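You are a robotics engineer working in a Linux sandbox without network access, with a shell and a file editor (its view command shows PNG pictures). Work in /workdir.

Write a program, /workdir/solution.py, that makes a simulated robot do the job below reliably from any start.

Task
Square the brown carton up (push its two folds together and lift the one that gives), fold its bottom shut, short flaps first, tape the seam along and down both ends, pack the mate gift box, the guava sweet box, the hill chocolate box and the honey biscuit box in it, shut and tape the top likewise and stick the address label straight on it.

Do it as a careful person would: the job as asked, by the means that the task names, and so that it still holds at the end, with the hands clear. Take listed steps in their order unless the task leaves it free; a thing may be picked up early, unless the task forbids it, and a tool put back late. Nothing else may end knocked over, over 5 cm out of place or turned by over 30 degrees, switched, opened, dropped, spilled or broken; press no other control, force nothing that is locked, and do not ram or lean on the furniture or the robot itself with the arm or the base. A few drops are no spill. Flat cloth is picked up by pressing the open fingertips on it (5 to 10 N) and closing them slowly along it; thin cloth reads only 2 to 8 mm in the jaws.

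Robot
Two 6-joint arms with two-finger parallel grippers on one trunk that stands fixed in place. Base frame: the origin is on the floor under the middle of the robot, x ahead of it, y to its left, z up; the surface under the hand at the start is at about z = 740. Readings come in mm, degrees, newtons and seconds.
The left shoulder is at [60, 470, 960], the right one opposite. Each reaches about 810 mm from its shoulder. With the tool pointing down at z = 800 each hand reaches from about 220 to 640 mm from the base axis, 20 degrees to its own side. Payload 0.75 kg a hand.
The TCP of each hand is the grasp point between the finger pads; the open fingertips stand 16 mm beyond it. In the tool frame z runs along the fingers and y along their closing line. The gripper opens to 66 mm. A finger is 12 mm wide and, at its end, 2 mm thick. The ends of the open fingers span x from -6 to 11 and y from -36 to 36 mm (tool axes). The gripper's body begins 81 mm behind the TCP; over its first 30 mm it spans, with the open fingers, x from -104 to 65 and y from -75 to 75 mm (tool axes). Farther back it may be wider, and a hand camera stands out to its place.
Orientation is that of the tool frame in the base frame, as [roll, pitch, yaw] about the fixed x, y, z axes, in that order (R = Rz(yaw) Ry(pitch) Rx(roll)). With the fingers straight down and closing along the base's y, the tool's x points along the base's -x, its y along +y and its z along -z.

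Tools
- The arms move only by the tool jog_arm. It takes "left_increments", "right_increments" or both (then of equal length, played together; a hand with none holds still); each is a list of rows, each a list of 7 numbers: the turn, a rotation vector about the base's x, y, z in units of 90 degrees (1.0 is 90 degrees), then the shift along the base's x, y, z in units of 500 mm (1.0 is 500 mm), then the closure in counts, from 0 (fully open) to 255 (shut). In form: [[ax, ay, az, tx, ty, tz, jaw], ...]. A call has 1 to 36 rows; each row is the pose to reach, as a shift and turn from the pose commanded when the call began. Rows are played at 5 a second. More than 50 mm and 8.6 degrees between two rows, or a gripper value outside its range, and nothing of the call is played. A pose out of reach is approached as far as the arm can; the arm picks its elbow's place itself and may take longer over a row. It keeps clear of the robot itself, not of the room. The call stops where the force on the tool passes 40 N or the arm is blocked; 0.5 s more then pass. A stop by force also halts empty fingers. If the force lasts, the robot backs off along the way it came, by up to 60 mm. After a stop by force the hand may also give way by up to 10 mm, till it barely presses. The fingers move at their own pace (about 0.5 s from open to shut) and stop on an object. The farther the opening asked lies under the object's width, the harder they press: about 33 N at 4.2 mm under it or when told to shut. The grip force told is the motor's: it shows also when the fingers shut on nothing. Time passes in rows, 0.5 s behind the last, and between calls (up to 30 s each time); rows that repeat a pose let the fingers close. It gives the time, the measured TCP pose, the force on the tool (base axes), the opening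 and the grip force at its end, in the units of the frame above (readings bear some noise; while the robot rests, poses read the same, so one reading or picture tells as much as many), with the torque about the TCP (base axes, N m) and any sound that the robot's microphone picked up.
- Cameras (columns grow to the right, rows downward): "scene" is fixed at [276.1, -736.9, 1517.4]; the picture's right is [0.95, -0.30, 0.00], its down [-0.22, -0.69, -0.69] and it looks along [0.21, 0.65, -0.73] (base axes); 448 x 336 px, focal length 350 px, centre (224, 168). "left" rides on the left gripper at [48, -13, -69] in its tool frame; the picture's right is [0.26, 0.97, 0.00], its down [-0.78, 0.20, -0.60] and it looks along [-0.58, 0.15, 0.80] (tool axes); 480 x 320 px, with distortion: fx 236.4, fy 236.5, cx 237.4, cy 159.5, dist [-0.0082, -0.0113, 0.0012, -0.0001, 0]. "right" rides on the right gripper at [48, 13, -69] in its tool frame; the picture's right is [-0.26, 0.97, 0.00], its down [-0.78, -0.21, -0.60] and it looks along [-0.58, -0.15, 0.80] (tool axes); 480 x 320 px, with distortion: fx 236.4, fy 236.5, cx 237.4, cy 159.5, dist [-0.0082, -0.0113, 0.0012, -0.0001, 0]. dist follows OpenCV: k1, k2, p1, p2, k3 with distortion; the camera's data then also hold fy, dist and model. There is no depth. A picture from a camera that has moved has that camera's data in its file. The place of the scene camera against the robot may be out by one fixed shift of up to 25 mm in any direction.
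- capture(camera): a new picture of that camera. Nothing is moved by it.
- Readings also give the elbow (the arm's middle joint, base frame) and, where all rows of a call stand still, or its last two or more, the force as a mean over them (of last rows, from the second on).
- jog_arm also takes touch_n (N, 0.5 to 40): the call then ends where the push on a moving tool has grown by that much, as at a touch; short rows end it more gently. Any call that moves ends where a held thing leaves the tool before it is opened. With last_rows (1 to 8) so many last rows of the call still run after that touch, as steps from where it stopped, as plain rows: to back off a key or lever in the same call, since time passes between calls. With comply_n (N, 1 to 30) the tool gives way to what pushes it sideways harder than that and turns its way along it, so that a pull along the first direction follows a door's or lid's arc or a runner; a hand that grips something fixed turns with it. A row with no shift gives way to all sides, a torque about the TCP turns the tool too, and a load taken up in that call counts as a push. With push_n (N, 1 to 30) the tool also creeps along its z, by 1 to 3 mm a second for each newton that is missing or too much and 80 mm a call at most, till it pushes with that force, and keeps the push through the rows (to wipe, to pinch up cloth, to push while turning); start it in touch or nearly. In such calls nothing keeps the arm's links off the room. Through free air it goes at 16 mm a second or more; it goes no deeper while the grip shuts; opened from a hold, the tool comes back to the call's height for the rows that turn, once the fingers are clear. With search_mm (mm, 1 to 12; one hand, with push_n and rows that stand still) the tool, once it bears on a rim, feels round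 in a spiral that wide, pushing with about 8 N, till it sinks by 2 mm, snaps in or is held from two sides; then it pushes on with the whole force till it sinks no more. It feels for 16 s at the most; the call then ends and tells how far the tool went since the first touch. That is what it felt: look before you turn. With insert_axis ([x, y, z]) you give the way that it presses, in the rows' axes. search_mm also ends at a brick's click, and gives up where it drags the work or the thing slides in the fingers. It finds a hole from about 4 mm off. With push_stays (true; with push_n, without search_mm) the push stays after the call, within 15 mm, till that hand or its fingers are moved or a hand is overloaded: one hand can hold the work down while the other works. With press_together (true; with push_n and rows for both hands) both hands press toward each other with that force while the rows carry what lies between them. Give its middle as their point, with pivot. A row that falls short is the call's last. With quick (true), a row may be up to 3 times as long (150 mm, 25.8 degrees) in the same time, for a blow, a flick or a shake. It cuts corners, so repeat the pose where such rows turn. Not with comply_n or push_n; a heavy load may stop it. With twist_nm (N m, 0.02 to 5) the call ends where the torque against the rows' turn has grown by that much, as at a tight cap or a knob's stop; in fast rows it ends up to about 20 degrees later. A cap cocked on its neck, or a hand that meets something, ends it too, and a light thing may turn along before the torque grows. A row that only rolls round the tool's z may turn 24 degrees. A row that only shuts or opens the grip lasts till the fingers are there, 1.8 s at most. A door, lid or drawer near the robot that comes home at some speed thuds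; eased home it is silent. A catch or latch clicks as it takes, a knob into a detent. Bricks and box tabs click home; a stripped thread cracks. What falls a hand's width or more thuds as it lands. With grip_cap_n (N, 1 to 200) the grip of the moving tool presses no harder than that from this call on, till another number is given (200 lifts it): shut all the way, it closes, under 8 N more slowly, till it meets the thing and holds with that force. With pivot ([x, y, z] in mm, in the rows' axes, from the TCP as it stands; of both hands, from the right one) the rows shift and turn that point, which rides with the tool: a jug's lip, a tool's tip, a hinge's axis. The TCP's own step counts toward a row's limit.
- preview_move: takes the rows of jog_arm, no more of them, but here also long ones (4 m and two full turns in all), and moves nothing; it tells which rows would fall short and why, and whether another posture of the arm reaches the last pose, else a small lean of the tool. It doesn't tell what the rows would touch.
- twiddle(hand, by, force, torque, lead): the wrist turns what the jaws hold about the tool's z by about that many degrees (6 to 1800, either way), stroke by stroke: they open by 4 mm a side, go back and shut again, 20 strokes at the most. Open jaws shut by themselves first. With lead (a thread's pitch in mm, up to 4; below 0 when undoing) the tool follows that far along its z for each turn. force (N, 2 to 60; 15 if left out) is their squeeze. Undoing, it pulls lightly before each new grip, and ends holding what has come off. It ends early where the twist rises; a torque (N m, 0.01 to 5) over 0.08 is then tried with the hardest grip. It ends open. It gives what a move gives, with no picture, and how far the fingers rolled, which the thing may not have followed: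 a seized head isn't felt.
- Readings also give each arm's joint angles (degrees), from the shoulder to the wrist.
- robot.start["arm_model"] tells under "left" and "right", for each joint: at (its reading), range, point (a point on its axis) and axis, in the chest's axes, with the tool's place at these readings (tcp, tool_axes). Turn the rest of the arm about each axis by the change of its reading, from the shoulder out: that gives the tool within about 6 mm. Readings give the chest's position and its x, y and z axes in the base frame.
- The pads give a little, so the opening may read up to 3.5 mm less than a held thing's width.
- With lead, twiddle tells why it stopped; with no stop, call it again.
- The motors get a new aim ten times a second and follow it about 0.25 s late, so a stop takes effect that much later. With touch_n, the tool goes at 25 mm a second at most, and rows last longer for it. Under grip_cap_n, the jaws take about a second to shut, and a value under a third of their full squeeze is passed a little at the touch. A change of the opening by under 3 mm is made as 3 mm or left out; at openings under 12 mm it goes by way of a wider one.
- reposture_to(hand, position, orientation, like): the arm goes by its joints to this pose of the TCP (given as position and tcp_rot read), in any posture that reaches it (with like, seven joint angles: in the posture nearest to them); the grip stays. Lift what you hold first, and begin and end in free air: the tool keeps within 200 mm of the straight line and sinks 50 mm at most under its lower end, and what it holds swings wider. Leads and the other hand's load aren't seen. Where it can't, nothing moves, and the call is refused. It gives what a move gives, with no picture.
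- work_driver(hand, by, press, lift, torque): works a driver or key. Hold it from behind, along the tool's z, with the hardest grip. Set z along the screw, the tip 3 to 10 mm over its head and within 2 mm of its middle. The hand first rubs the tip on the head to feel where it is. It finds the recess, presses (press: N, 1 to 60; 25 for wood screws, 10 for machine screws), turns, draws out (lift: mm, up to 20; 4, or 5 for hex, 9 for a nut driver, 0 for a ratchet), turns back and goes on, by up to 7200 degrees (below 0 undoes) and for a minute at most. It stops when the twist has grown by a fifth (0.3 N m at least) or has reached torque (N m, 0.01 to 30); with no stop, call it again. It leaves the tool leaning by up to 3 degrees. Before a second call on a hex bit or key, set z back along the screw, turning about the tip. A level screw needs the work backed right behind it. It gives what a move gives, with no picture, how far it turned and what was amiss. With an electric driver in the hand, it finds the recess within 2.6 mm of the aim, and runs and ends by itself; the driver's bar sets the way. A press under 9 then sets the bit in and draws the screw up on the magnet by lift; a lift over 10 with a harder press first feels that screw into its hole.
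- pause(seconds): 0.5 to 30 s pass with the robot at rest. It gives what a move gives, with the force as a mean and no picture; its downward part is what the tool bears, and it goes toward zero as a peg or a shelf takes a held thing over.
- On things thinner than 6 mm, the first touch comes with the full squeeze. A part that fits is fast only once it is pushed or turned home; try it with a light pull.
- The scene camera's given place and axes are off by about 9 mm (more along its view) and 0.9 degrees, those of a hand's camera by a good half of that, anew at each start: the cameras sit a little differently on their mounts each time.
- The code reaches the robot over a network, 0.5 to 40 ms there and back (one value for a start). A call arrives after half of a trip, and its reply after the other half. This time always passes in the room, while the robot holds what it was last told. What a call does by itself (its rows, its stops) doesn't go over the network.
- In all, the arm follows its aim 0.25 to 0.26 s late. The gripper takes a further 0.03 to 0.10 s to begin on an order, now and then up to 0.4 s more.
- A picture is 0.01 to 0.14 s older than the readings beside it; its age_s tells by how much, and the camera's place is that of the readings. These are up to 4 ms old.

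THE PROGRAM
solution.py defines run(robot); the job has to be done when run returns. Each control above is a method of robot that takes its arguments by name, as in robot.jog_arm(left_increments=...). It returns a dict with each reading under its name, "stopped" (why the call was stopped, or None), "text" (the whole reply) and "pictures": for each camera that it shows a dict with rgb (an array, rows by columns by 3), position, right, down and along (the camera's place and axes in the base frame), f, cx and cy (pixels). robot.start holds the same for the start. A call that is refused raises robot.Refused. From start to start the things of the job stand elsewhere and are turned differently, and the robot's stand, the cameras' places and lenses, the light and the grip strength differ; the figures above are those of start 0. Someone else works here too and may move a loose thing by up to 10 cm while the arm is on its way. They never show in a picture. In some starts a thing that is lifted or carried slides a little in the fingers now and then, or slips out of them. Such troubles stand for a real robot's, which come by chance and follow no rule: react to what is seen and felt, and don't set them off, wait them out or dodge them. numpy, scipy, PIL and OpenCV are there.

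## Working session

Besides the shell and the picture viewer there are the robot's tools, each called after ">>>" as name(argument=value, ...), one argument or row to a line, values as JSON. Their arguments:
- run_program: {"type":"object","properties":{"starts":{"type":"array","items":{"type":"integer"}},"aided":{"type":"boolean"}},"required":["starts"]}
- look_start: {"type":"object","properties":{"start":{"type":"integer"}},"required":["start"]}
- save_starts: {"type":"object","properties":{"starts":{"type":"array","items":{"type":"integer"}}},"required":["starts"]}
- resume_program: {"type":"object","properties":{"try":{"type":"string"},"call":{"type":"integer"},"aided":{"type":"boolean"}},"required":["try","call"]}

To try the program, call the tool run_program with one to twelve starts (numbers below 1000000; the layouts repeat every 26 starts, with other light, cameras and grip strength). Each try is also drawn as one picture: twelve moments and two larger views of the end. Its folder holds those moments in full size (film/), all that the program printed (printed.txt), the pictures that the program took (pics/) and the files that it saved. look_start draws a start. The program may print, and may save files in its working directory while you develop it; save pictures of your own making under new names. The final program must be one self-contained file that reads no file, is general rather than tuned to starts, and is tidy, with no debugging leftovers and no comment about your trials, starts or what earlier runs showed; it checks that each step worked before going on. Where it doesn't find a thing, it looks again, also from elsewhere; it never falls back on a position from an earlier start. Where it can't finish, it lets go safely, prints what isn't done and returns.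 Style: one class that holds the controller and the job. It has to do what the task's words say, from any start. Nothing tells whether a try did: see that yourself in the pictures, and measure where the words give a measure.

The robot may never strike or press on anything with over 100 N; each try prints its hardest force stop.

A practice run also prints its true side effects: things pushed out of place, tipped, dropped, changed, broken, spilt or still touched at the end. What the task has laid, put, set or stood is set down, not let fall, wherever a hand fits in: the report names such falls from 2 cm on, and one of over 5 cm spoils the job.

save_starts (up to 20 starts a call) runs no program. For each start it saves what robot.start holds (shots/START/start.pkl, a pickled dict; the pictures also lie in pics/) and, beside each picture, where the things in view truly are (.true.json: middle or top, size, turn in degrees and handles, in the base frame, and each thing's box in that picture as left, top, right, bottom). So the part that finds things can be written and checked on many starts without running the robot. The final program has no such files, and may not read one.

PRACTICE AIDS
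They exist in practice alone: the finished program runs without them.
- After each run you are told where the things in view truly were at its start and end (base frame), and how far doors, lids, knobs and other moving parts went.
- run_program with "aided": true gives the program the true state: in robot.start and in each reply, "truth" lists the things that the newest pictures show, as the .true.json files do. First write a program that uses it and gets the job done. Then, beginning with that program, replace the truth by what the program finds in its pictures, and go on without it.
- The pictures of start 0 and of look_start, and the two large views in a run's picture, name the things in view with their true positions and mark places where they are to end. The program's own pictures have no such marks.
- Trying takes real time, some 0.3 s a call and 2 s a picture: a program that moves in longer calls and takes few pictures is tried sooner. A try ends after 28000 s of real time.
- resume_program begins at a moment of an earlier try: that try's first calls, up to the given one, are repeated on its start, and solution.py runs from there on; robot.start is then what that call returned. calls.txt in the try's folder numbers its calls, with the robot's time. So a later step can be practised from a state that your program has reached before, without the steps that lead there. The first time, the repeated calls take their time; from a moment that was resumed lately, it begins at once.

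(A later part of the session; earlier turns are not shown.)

```bash
cd /workdir && sh build.sh && cat src/a_head.py src/b_move.py
```

```text
"""Makes up, packs, tapes and labels a carton with two arms.

Lengths are in mm and angles in degrees. A pose is (TCP position, tool axes, opening).
The carton's own axes are `along` its seam, toward the robot, and `across` it, toward the left.
"""
import contextlib
import itertools
import re
from types import SimpleNamespace

import cv2
import numpy as np
from scipy.spatial.transform import Rotation

X, Y, Z = np.eye(3)
HANDS = LEFT, RIGHT = 'left', 'right'
SIDE = {LEFT: -1, RIGHT: 1}

# The robot.
SHOULDER = {LEFT: np.array([60.0, 470, 960]), RIGHT: np.array([60.0, -470, 960])}
UPPER_ARM, ELBOW_CRANK, FOREARM, WRIST, REACH = 305.9, 11.31, 300.0, 199.7, 590.0
JOINT_LOW = np.array([-175, -104, 33, -175, -105, -175])
JOINT_HIGH = np.array([175, 70, 178, 175, 126, 175])
OPEN, FINGERTIP = 66.0, 16.0
STICTION = np.array([.2, .15, .4, .12, .12, .2])
GIVE = np.array([.7, .43, .27, .7, .4, 2.4])  # degrees per N m
# Spread of an arm's faults: joint zeros, place of the arm, place and turn of its camera.
FAULT_SPREAD = np.array([1, .4, .4, 3, 1.5, 3, 3, 3, 3, 3.5, 3.5, 3.5, .5, .5, .5])
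EDGE_NOISE, CELL = 2.0, 4

# The things.
TABLE, TABLE_EDGE = 740.0, 225.0
HALF_LENGTH, HALF_WIDTH, WALL, FLAP = 122.0, 87.0, 101.0, 86.0
BOXES = {'mate gift box': ('green', (105, 55, 40)), 'guava sweet box': ('red', (90, 54, 34)),
         'hill chocolate box': ('purple', (100, 48, 26)), 'honey biscuit box': ('yellow', (85, 55, 40))}
BOX_POINTS = np.array([(a, b, 0) for a in np.linspace(-.5, .5, 5) for b in (-.5, 0, .5)])
LABEL, LABEL_HEIGHT = (114, 76), 75
HANDLE, BUTT, HUB, ROLLER = np.array([(-52, -17, 0), (-106, -17, 0), (37, 10.5, 0), (141.5, -50.5, 0)])
# Where the TCP holds the gun, and the tool's axes in the gun's once it has sagged in the jaws.
GUN_GRIP, GUN_SAG = np.array([-56, -17, -2.0]), Rotation.from_euler('xy', (180, -51), degrees=True).as_matrix()
GUN_REACH = np.radians(ROLLER[0] - GUN_GRIP[0])  # how far the roller goes for each degree that the gun swings in the jaws
GUN_HULL = np.array([(x, y, z) for x, y in ((153, -58), (60, -48), (-153, -28), (-153, -6), (-5, 45), (37, 63), (80, 45)) for z in (-29, 29)])
# Where both arms reach the carton well, as (x, y, yaw of `across`).
BOTTOM_SPOT, TURN_SPOT, PACK_SPOT, TOP_SPOT = (372, -90, 67), (312, -85, 85), (360, -25, 85), (392, -90, 67)
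GUN_SPOT = 450, -520  # the middle of the right hand's part of the table
# For each box: its place along the seam, the tool's lean toward the robot, and where along the box it is held.
STACKS = {'mate gift box': (-52, 30, 0), 'hill chocolate box': (-52, 30, 0),
          'guava sweet box': (60, -3, -18), 'honey biscuit box': (60, -3, -18)}
# Colours as log(red / green) and log(blue / green), less those of the table.
TINTS = [('table', 0, 0), ('table', .07, -.09), ('table', -.05, .07), ('grey', .17, .22), ('grey', .1, .36),
         ('green', -.27, -.2), ('red', 1.1, .27), ('red', .75, .27), ('purple', .48, .68),
         ('yellow', .3, -.5), ('yellow', .5, -.7), ('card', .38, -.06), ('card', .53, -.2),
         ('orange', .8, -.15), ('orange', .8, -.55)]


def vec(*parts):
    return np.array(parts, float)


def norm(v):
    return float(np.linalg.norm(v))


def unit(v):
    return v / (norm(v) + 1e-12)


def wrap(angle, period=360):
    return (angle + period / 2) % period - period / 2


def sin(angle):
    return np.sin(np.radians(angle))


def cos(angle):
    return np.cos(np.radians(angle))


def heading(yaw):
    return vec(cos(yaw), sin(yaw), 0)


def yaw_of(v):
    return np.degrees(np.arctan2(v[1], v[0]))


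def turn(rotation_vector):
    return cv2.Rodrigues(np.radians(rotation_vector))[0]


def turn_of(matrix):
    return Rotation.from_matrix(matrix).as_rotvec(degrees=True)


def axes(z, x):
    """Tool axes with the fingers along z and the camera's side toward x."""
    z = unit(z)
    y = unit(np.cross(z, x))
    return np.column_stack([np.cross(y, z), y, z])


def leaning(camera_side, *leans):
    """Axes of a tool that points down and leans by each (direction, angle)."""
    return axes(-Z - sum(way * sin(angle) / cos(angle) for way, angle in leans), camera_side)


def tips_at(point, tool, opening, side=0):
    """The pose with the fingertips' middle (or, by `side`, one fingertip) at a point."""
    return point - tool @ vec(0, side * opening / 2, FINGERTIP), tool, opening


def shifted(pose, shift=0, opening=None):
    return pose[0] + shift, pose[1], pose[2] if opening is None else opening


def backed(pose, distance, opening=None):
    return shifted(pose, -distance * pose[1][:, 2], opening)


def raised(pose):
    return shifted(backed(pose, 25), 35 * Z)


def between(a, b, share):
    return a[0] + (b[0] - a[0]) * share, turn(turn_of(b[1] @ a[1].T) * share) @ a[1], b[2]


def steps(a, b, step, swing):
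    return max(norm(b[0] - a[0]) / step, norm(turn_of(b[1] @ a[1].T)) / swing)


def watching(hand, eye, target, roll=0, opening=OPEN):
    """The pose from which a hand's camera sees a target just clear of the fingertips."""
    tool = axes(target - eye, (SHOULDER[hand] - eye) * (1, 1, 0) - 400 * Z) @ turn(Z * roll) @ turn(Y * 22)
    return eye - tool @ vec(48, 13 * SIDE[hand], -69), tool, opening


def forward(hand, q):
    """TCP, tool axes and elbow at these joint angles."""
    side = SIDE[hand]
    upper = turn(Z * side * q[0]) @ turn(Y * (q[1] + ELBOW_CRANK))
    lower = upper @ turn(Y * (q[2] - ELBOW_CRANK))
    tool = lower @ turn(Z * side * q[3]) @ turn(Y * q[4]) @ turn(Z * side * q[5])
    elbow = SHOULDER[hand] + upper[:, 2] * UPPER_ARM
    return elbow + lower[:, 2] * FOREARM + tool[:, 2] * WRIST, tool, elbow


def inverse(hand, pose, flipped=False):
    """Joint angles for a pose; the arm is stretched toward one that is out of reach."""
    side = SIDE[hand]
    wrist = pose[0] - pose[1][:, 2] * WRIST - SHOULDER[hand]
    bend = np.degrees(np.arccos(np.clip((wrist @ wrist - UPPER_ARM ** 2 - FOREARM ** 2)
                                        / (2 * UPPER_ARM * FOREARM), -1, 1)))
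    lean = yaw_of((wrist[2], norm(wrist[:2]))) - yaw_of((UPPER_ARM + FOREARM * cos(bend), FOREARM * sin(bend)))
    m = (turn(Z * yaw_of(wrist)) @ turn(Y * (lean + bend))).T @ pose[1]
    roll, pitch, spin = yaw_of(m[:, 2]), np.degrees(np.arccos(np.clip(m[2, 2], -1, 1))), yaw_of((-m[2, 0], m[2, 1]))
    if flipped:
        roll, pitch, spin = wrap(roll + 180), -pitch, wrap(spin + 180)
    return vec(side * yaw_of(wrist), lean - ELBOW_CRANK, bend + ELBOW_CRANK, side * roll, pitch, side * spin)


def nudged(hand, pose, q, change):
    """A pose after a small change of its joint angles `q`."""
    (a, a_tool, _), (b, b_tool, _) = forward(hand, q), forward(hand, q + change)
    return pose[0] + b - a, b_tool @ a_tool.T @ pose[1], pose[2]


def sag(q):
    """How far the joints give under the arm's own weight."""
    return vec(0, sin(q[1] + ELBOW_CRANK) + .43 * sin(q[1] + q[2]), .62 * sin(q[1] + q[2]), 0, 0, 0)


def pressing(hand, pose, force):
    """The pose to aim at so that the soft joints put a force on the fingertips at a pose."""
    q = inverse(hand, pose)
    tips = np.array([backed(nudged(hand, pose, q, d), -FINGERTIP)[0] for d in np.eye(6)]) - backed(pose, -FINGERTIP)[0]
    return nudged(hand, pose, q, GIVE * np.degrees(tips @ force) / 1000)


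def leeway(hand, pose, flipped=False):
    """Degrees between a pose and the nearest joint limit; below zero it is out of reach."""
    q = inverse(hand, pose, flipped)
    spare = REACH - norm(pose[0] - pose[1][:, 2] * WRIST - SHOULDER[hand])
    return min((q - JOINT_LOW).min(), (JOINT_HIGH - q).min(), spare / 2)


def leeway_along(hand, poses):
    """The least leeway on a way; below zero also if a joint would have to go the long way round."""
    leap = np.abs(np.diff([inverse(hand, p) for p in poses], axis=0)).max()
    return min(120 - leap, *(leeway(hand, p) for p in poses))


def hull(opening):
    """Points on the outside of the gripper, in tool axes."""
    points = [(x * (6 + .4 * min(d, 57)), y * (opening / 2 + 2 + .5 * min(d, 57)), d)
              for d in (0, 15, 30, 52, 75) for x in (-1, 1) for y in (-1, 1)]
    points += itertools.product((-22, 22), (-75, -38, 0, 38, 75), (92, 121))
    points += itertools.product((-122, -85, -50), (-25, 25), (109, 156))
    points += itertools.product((42, 72), (-22, 22), (83, 110))
    points += itertools.product((-30, 30), (-30, 30), (160, 200, 240))
    return np.array(points) * (1, 1, -1) + Z * FINGERTIP


def block(foot, yaw, size):
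    """An upright block as (middle, axes, half size)."""
    return vec(*foot) + Z * size[2] / 2, turn(Z * yaw), vec(*size) / 2


def askew(size, x, y, z, yaw, roll, pitch):
    """A block that is tilted about its middle."""
    middle, frame, half = block((x, y, z), yaw, size)
    return middle, frame @ turn(Y * pitch) @ turn(X * roll), half


def box_at(size, x, y, yaw, z=TABLE, roll=0, pitch=0):
    """A box by the middle of its underside; one that is propped up on something is higher, and may be tilted."""
    return SimpleNamespace(size=size, foot=vec(x, y, z), yaw=yaw, roll=roll, pitch=pitch)


def clearance(points, blocks):
    """Least distance from points to blocks, negative inside."""
    return min((np.abs((points - middle) @ frame) - half).max(1).min() for middle, frame, half in blocks)


def quad(corner, a, b):
    return np.array([corner, corner + a, corner + a + b, corner + b])


def plate(middle, a, b):
    return quad(middle - a / 2 - b / 2, a, b)


def faces(middle, frame, half):
    """The top and the sides of a block."""
    a, b, c = (frame * half).T
    return np.array([plate(middle + c, 2 * a, 2 * b)] + [plate(middle + s * u, 2 * v, 2 * c)
                                                         for u, v in ((a, b), (b, a)) for s in (-1, 1)])


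def flat_shape(x, y, yaw, gape=0):
    """The flat carton, by the middle of its left fold, the way to the right one, and how far its sheets gape."""
    fold, u, w = vec(x, y, TABLE), heading(yaw), heading(yaw + 90)
    sheets = (2, 170, 267, 10.5, 0, 1), (170, 410, 275, 13, 1, 0), (2, 240, 274, 3, 0, 0), (240, 410, 267, 6, 0, 1)
    return np.array([quad(fold + u * a + Z * (z + up * gape) - w * width / 2, u * (b - a) + Z * rise * gape, w * width)
                     for a, b, width, z, up, rise in sheets])


def tube_shape(x, y, yaw, angle):
    """The opened carton on its side, given like the flat one, with the angle at its right foot."""
    u, w = heading(yaw), heading(yaw + 90)
    foot, floor, wall = vec(x, y, TABLE + 2), u * 2 * HALF_LENGTH, (u * cos(angle) + Z * sin(angle)) * 2 * HALF_WIDTH
    return np.array([plate(foot + floor / 2 + k * (wall + 2 * Z), floor, w * 275) for k in (0, 1)]
                    + [plate(foot + wall / 2 + k * floor + (4 * k - 2) * u, wall, w * 267) for k in (0, 1)])


def carton_shape(rim, x, y, yaw, shear, near, far, back, front):
    """The standing carton, with its flaps folded in by the four angles."""
    a, b, quads = heading(yaw + 90) * (HALF_LENGTH + 1.5), heading(yaw + shear) * (HALF_WIDTH + 1.5), []
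    quads.append(plate(vec(x, y, TABLE), 2 * a, 2 * b))
    for out, side, top, angle in (a, b, rim - 4, near), (-a, b, rim - 4, far), (b, a, rim, back), (-b, a, rim, front):
        inward = unit(np.cross(np.cross(out, side), side))
        quads.append(quad(vec(x, y, TABLE) + out - side, 2 * side, Z * (top - TABLE)))
        width = side - 3 * unit(side)
        quads.append(quad(vec(x, y, top) + out - width, 2 * width, FLAP * (Z * cos(angle) + inward * sin(angle))))
    return np.array(quads)


def on_gun(points, x, y, yaw, side):
    """Where points of the gun are when it lies on the table."""
    return points * vec(1, side, side) @ turn(Z * yaw).T + (x, y, TABLE + 29)


def gun_shape(x, y, yaw, side):
    """The red parts of the tape gun: its handle and the hub of the roll, which a plate covers on one side."""
    if side < 0:
        return on_gun(faces(vec(-101, -17, 0), np.eye(3), vec(52, 11, 15)), x, y, yaw, side)
    rim = [HUB + 36 * heading(a) + 27 * Z for a in range(0, 360, 20)]
    hub = [[HUB + 27 * Z, rim[k - 2], rim[k - 1], rim[k]] for k in range(0, 18, 2)]
    return on_gun(np.vstack([faces(vec(-93, -17, 0), np.eye(3), vec(60, 11, 15)), hub]), x, y, yaw, side)


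def tape_shape(roller, frame):
    """The side of the gun's roll, and of the tape from there round the roller, that faces the carton."""
    bends = [HUB - ROLLER + 52 * heading(a) for a in (170, 220, 270)] + [11 * heading(a) for a in (265, 330)]
    return np.array([quad(a - 23 * Z, b - a, 46 * Z) for a, b in zip(bends, bends[1:])]) @ frame.T + roller


def label_shape(x, y, z, yaw, droop):
    """The label by the middle of its held end; the farther from there, the more steeply it hangs."""
    pieces = [LABEL[0] / 4 * (heading(yaw) * cos(droop * share) - Z * sin(droop * share)) for share in (0, .6, .9, 1)]
    return np.array([plate(vec(x, y, z) + end - piece / 2, piece, LABEL[1] * heading(yaw + 90))
                     for piece, end in zip(pieces, np.cumsum(pieces, 0))])


def outline(quads, shape):
    """Points on the outline of quads in a picture, as (face, edge, share of it, outward normal)."""
    sides = np.roll(quads, -1, 1) - quads
    length = np.linalg.norm(sides, axis=2)
    counts = np.clip(length // 5, 1, 60).astype(int).ravel()
    face, edge = np.divmod(np.repeat(np.arange(len(counts)), counts), 4)
    share = np.concatenate([(np.arange(n) + .5) / n for n in counts])
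    point = quads[face, edge] + share[:, None] * sides[face, edge]
    normal = sides[face, edge][:, ::-1] * (1, -1) / (length[face, edge, None] + 1e-9)

    def covered(p):
        offset = p[:, None, None] - quads
        cross = sides[..., 0] * offset[..., 1] - sides[..., 1] * offset[..., 0]
        return ((cross > 0).all(2) | (cross < 0).all(2)).any(1)

    ahead, behind = covered(point + .4 * normal), covered(point - .4 * normal)
    keep = (ahead != behind) & (point > 5).all(1) & (point < vec(shape[1], shape[0]) - 6).all(1)
    return face[keep], edge[keep], share[keep], (normal * np.where(ahead, -1, 1)[:, None])[keep]


def sample(image, pixels):
    pixels = pixels.astype(np.float32)
    return cv2.remap(image, pixels[..., 0], pixels[..., 1], cv2.INTER_LINEAR)


class CartonJob:
    """The controller and the job. A step that cannot be done raises RuntimeError."""

    def __init__(self, robot):
        self.robot, self.now = robot, robot.start
        self.fault = {h: np.zeros(15) for h in HANDS}
        self.goal, self.lead, self.aim, self.command, self.drift = {}, {}, {}, {}, {}
        for hand in HANDS:
            self.take_up(hand, self.unsagged(hand))
        self.load = {h: np.zeros((0, 3)) for h in HANDS}
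        self.table_tint = {h: vec(-.18, -.22) for h in HANDS}
        self.cells = np.stack(np.broadcast_arrays(*np.mgrid[140:800:CELL, -820:520:CELL], TABLE), -1)
        self.obstacles = {'table': block((400, 0, TABLE - 100), 0, (2000, 3000, 100)),
                          'stand': block((0, 0, 0), 0, (376, 1230, 833))}
        self.obstacles.update({h + ' shoulder': block(SHOULDER[h] * (1, 1, 0), 0, (160, 130, 940)) for h in HANDS})
        self.floor = self.tabletop = self.keep_free = self.flat = self.tube = self.carton = self.gun_home = self.label = None
        self.gun = vec(*GUN_SPOT, 0, 0)  # x, y, yaw, and 1 if its hub is up, -1 if down, 0 if it has yet to be found
        self.boxes, self.packed, self.heard, self.unsure, self.owed = {}, [], '', set(), {}
        self.ajar = self.gun_aside = self.gun_swing = 0

    # Moving

    def joints(self, hand):
        return np.delete(self.now[hand + '_joint angles'], 2)

    def read(self, hand):
        """The pose that the motors tell."""
        tool = Rotation.from_euler('xyz', self.now[hand + '_tcp_rot'], degrees=True).as_matrix()
        return vec(*self.now[hand + '_position']), tool, self.now[hand + '_grip_width']

    def unsagged(self, hand):
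        """The command that would hold the hand where it is."""
        return nudged(hand, self.read(hand), self.joints(hand), -sag(self.joints(hand)))

    def flipped(self, hand):
        return self.joints(hand)[4] < 0

    def corrected(self, hand, pose, sign, flipped=None):
        """Turns a motor pose into the true one (sign 1), or a true one into the motors' (sign -1)."""
        fault = sign * self.fault[hand]
        q = inverse(hand, pose, self.flipped(hand) if flipped is None else flipped)
        return shifted(nudged(hand, pose, q, fault[:6]), fault[6:9])

    def pose(self, hand):
        return self.corrected(hand, self.read(hand), 1)

    def tips(self, hand, side=0):
        position, tool, opening = self.pose(hand)
        return position + tool @ vec(0, side * opening / 2, FINGERTIP)

    def lag(self, hand):
        return self.goal[hand][0] - self.pose(hand)[0]

    def force(self, hand):
        return vec(*self.now.get(hand + '_mean force', self.now[hand + '_force']))

    def holds(self, hand, width, play=5):
        return abs(self.read(hand)[2] + 1 - width) < play

    def take_up(self, hand, command):
        """Starts afresh from the pose that the robot holds as its command."""
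        q = inverse(hand, command, self.flipped(hand))
        self.command[hand], self.aim[hand] = command, nudged(hand, command, q, sag(q))
        self.goal[hand], self.drift[hand] = self.corrected(hand, self.aim[hand], 1), (q + sag(q), np.zeros(6))
        self.drop_lead(hand)

    def commanded(self, hand, aim):
        """The pose to command so that the joints, which sag and stick, come to a motor pose."""
        q, (last, drift) = inverse(hand, aim, self.flipped(hand)), self.drift[hand]
        drift = np.clip(drift + (q - last) / .15, -1, 1)
        self.aim[hand], self.drift[hand] = aim, (q, drift)
        return nudged(hand, aim, q, (STICTION + vec(0, sag(q)[1] / 2, 0, 0, 0, 0)) * drift - sag(q))

    def send(self, rows, **options):
        """Plays rows of motor poses. Returns why it stopped: None, 'touch', 'slip' or 'jam'."""
        pace = 3 if 'quick' in options else 1
        queue = [{h: self.commanded(h, r[min(k, len(r) - 1)]) for h, r in rows.items()} for k in range(max(map(len, rows.values())))]
        while queue:
            part, done, queue, self.owed = [self.command], [], [self.owed | row for row in queue], {}
            for k, row in enumerate(queue):
                count = 1 + int(max(steps(part[-1][h], row[h], 49 * pace, 8.4 * pace) for h in row))
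                part, done = part + [{h: between(part[-1][h], row[h], (n + 1) / count) for h in row} for n in range(count)], done + [k] * count
            increments = {h + '_increments': [np.r_[turn_of(r[h][1] @ part[0][h][1].T) / 90, (r[h][0] - part[0][h][0]) / 500,
                                                    np.clip(255 * (1 - r[h][2] / OPEN), 0, 255)].tolist()
                                              for r in part[1:37]] for h in queue[0]}
            self.now = self.robot.jog_arm(**increments, **options)
            self.heard += ' '.join(re.findall('heard:.*', self.now['text']))
            short = re.search(r'out of reach.*?row (\d+).*short by ([\d.]+) mm', self.now['text'])
            why = self.now['stopped'] or short and float(short.group(2)) > 14 and short.group(0)
            if not why:
                k = int(short.group(1)) if short else 36
                self.command = self.command | part[:k + 1][-1]
                self.unsure.update(rows if short else ())
                queue = queue[done[k]:] if len(done) > k else []
                continue
            number = re.search(r'row (\d+)', why)
            k = int(np.clip(int(number.group(1)) if number else 1, 1, len(done)))
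            self.owed = {h: queue[0].get(h, self.command[h]) for h in HANDS if h not in rows}
            self.command = self.command | part[k]
            for hand in HANDS:
                self.command[hand] = shifted(self.unsagged(hand), 0, self.command[hand][2])
                self.unsure.add(hand)
            if 'held thing' in why and not any(len(self.load[h]) for h in HANDS):
                queue = queue[done[k - 1] + 1:] or queue[-1:]
                continue
            for hand in rows:
                self.take_up(hand, self.command[hand])
            return 'touch' if 'as was asked' in why else 'slip' if 'held thing' in why else 'jam'
        return None

    def move(self, ways, step=30, swing=7, hold=0, **options):
        """Takes the hands in straight lines, and together, through their lists of poses."""
        rows, last = {h: [] for h in ways}, dict(self.aim)
        for poses in zip(*ways.values()):
            aims = {h: self.corrected(h, (p[0] + self.lead[h][0], self.lead[h][1] @ p[1], p[2]), -1)
                    for h, p in zip(ways, poses)}
            count = max(1, int(np.ceil(max(steps(last[h], aims[h], step, swing) for h in ways))))
            for h in ways:
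                rows[h] += [between(last[h], aims[h], (k + 1) / count) for k in range(count)]
            last = aims
        self.goal.update({h: way[-1] for h, way in ways.items()})
        return self.send({h: r + r[-1:] * hold for h, r in rows.items()}, **options)

    def go(self, hand, *poses, **options):
        return self.move({hand: poses}, **options)

    def grip(self, hands, opening, **options):
        self.goal.update({h: shifted(self.goal[h], 0, opening) for h in hands})
        return self.send({h: [shifted(self.aim[h], 0, opening)] for h in hands}, **options)

    def correct_lead(self, hand, gain=1.0, limit=45):
        shift, twist = self.lead[hand]
        shift = shift + gain * self.lag(hand)
        miss = turn_of(self.goal[hand][1] @ self.pose(hand)[1].T)
        self.lead[hand] = unit(shift) * min(norm(shift), limit), turn(miss * (gain == 1)) @ twist

    def settle(self, hands, tolerance=2.5, tries=2):
        """Makes up for the soft joints until the hands stand at their goals."""
        for _ in range(tries):
            if max(norm(self.lag(h)) for h in hands) < tolerance:
                return
            for h in hands:
                self.correct_lead(h)
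            self.move({h: [self.goal[h]] for h in hands})

    def follow(self, ways, gain=.6, limit=30):
        """Leads the hands through poses against a load, pose by pose. Returns whether they got through."""
        for poses in zip(*ways.values()):
            stop = self.move({h: [p] for h, p in zip(ways, poses)}, step=12)
            if stop == 'jam' or max(norm(self.force(h)) for h in ways) > limit:
                return False
            for h in ways:
                self.correct_lead(h, gain)
        return True

    def feel_down(self, hands):
        """Lowers the hands in small steps till they no longer follow."""
        for _ in range(8):
            before = {h: self.tips(h)[2] for h in hands}
            self.move({h: [shifted(self.goal[h], -4 * Z)] for h in hands}, hold=1)
            hands = [h for h in hands if before[h] - self.tips(h)[2] > 1.5]
            if not hands:
                return

    def drop_lead(self, *hands):
        self.lead.update({h: (np.zeros(3), np.eye(3)) for h in hands})

    def body(self, hand, pose):
        """Points on the gripper, its load and the underside of the forearm."""
        forearm = np.linspace(pose[0] - pose[1][:, 2] * WRIST, forward(hand, inverse(hand, pose))[2], 5) - 30 * Z
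        return np.vstack([np.vstack([hull(pose[2]), self.load[hand]]) @ pose[1].T + pose[0], forearm])

    def blocks(self, *without):
        return [b for name, b in self.obstacles.items() if name not in without]

    def route(self, hand, start, end, opening, blocks):
        """Joint angles along a free way between two sets of them, lifted as little as needed."""
        def lifted(q, angle):
            up = forward(hand, q - vec(0, angle, 0, 0, 0, 0))
            pose = up[0] + (forward(hand, q)[1] - up[1])[:, 2] * WRIST, forward(hand, q)[1]
            return np.clip(inverse(hand, pose, q[4] < 0), JOINT_LOW, JOINT_HIGH)

        best = None
        for rise, fall in (0, 0), (10, 0), (0, 10), (10, 10), (20, 8), (8, 20), (20, 20), (32, 15), (15, 32), (35, 35):
            knots = [start] + [lifted(q, a) for q, a in ((start, rise), (end, fall)) if a] + [end]
            way = np.vstack([start] + [np.linspace(a, b, 2 + int(np.abs(b - a).max() / 3))[1:]
                                       for a, b in zip(knots, knots[1:])])
            poses = [(*forward(hand, q)[:2], opening) for q in way]
            gaps = np.array([clearance(self.body(hand, p), blocks) for p in poses])
            gone = np.cumsum([0] + [norm(a[0] - b[0]) for a, b in zip(poses, poses[1:])])
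            spare = (gaps - np.minimum(22, np.minimum(gaps[0] + gone / 8, gaps[-1] + (gone[-1] - gone) / 8))).min()
            if best is None or spare > best[0] + 2:
                best = spare, way
            if spare > -4:
                break
        return best[1]

    def travel(self, ways, step=75, swing=16, hold=1, tries=2):
        """Takes the hands quickly by their joints through lists of poses, round what is in the way."""
        rows = {}
        for hand, way in ways.items():
            blocks, flipped = self.blocks(), self.flipped(hand)
            for other in set(HANDS) - set(ways):
                position, tool, _ = self.pose(other)
                blocks.append((position + tool @ vec(-20, 0, -140), tool, vec(95, 70, 70)))
            last, poses, q = self.aim[hand], [], inverse(hand, self.aim[hand], flipped)
            for pose in way:
                if leeway(hand, pose, flipped) < -8:
                    raise RuntimeError(f'the {hand} hand does not reach {pose[0].round()}')
                route = self.route(hand, q, inverse(hand, self.corrected(hand, pose, -1), flipped), pose[2], blocks)
                fine = [(*forward(hand, a + (b - a) * k / 3)[:2], pose[2]) for a, b in zip(route, route[1:]) for k in (1, 2, 3)]
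                for this, following in zip(fine, fine[1:] + [None]):
                    if following is None or steps(last, following, step, swing) > 1:
                        poses.append(last := this)
                q = route[-1]
            rows[hand] = poses + poses[-1:] * hold
            self.goal[hand] = way[-1]
        self.drop_lead(*ways)
        stop = self.send(rows, quick=True)
        if stop == 'jam' and not self.now['stopped'] and tries > 1:  # it only fell short: plan anew from where it is
            return self.travel(ways, step, swing, hold, tries - 1)
        if stop == 'jam':
            raise RuntimeError('an arm was stopped on its way')
        for hand in self.unsure & set(ways) if hold and not stop else ():
            (position, tool, opening), aim, read = self.command[hand], self.aim[hand], self.read(hand)
            self.command[hand] = position + read[0] - aim[0], read[1] @ aim[1].T @ tool, opening
            self.unsure.remove(hand)
        return stop

    def repose(self, hand, pose, flipped):
        """Goes to a pose in free air, with the wrist bent the other way if need be."""
        if flipped == self.flipped(hand):
            self.travel({hand: [pose]})
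            return
        aim = shifted(self.corrected(hand, pose, -1, flipped), 0, self.aim[hand][2])
        self.now = self.robot.reposture_to(
            hand=hand, position=aim[0].tolist(), like=np.insert(inverse(hand, aim, flipped), 2, 0).tolist(),
            orientation=Rotation.from_matrix(aim[1]).as_euler('xyz', degrees=True).tolist())
        if self.now['stopped']:
            raise RuntimeError('an arm was stopped on its way')
        self.take_up(hand, aim)
        self.unsure.discard(hand)
        self.owed.pop(hand, None)

    def resting(self, hand):
        return watching(hand, vec(300, -SIDE[hand] * 330 - 70, 1180), vec(345, -90, 845))
```

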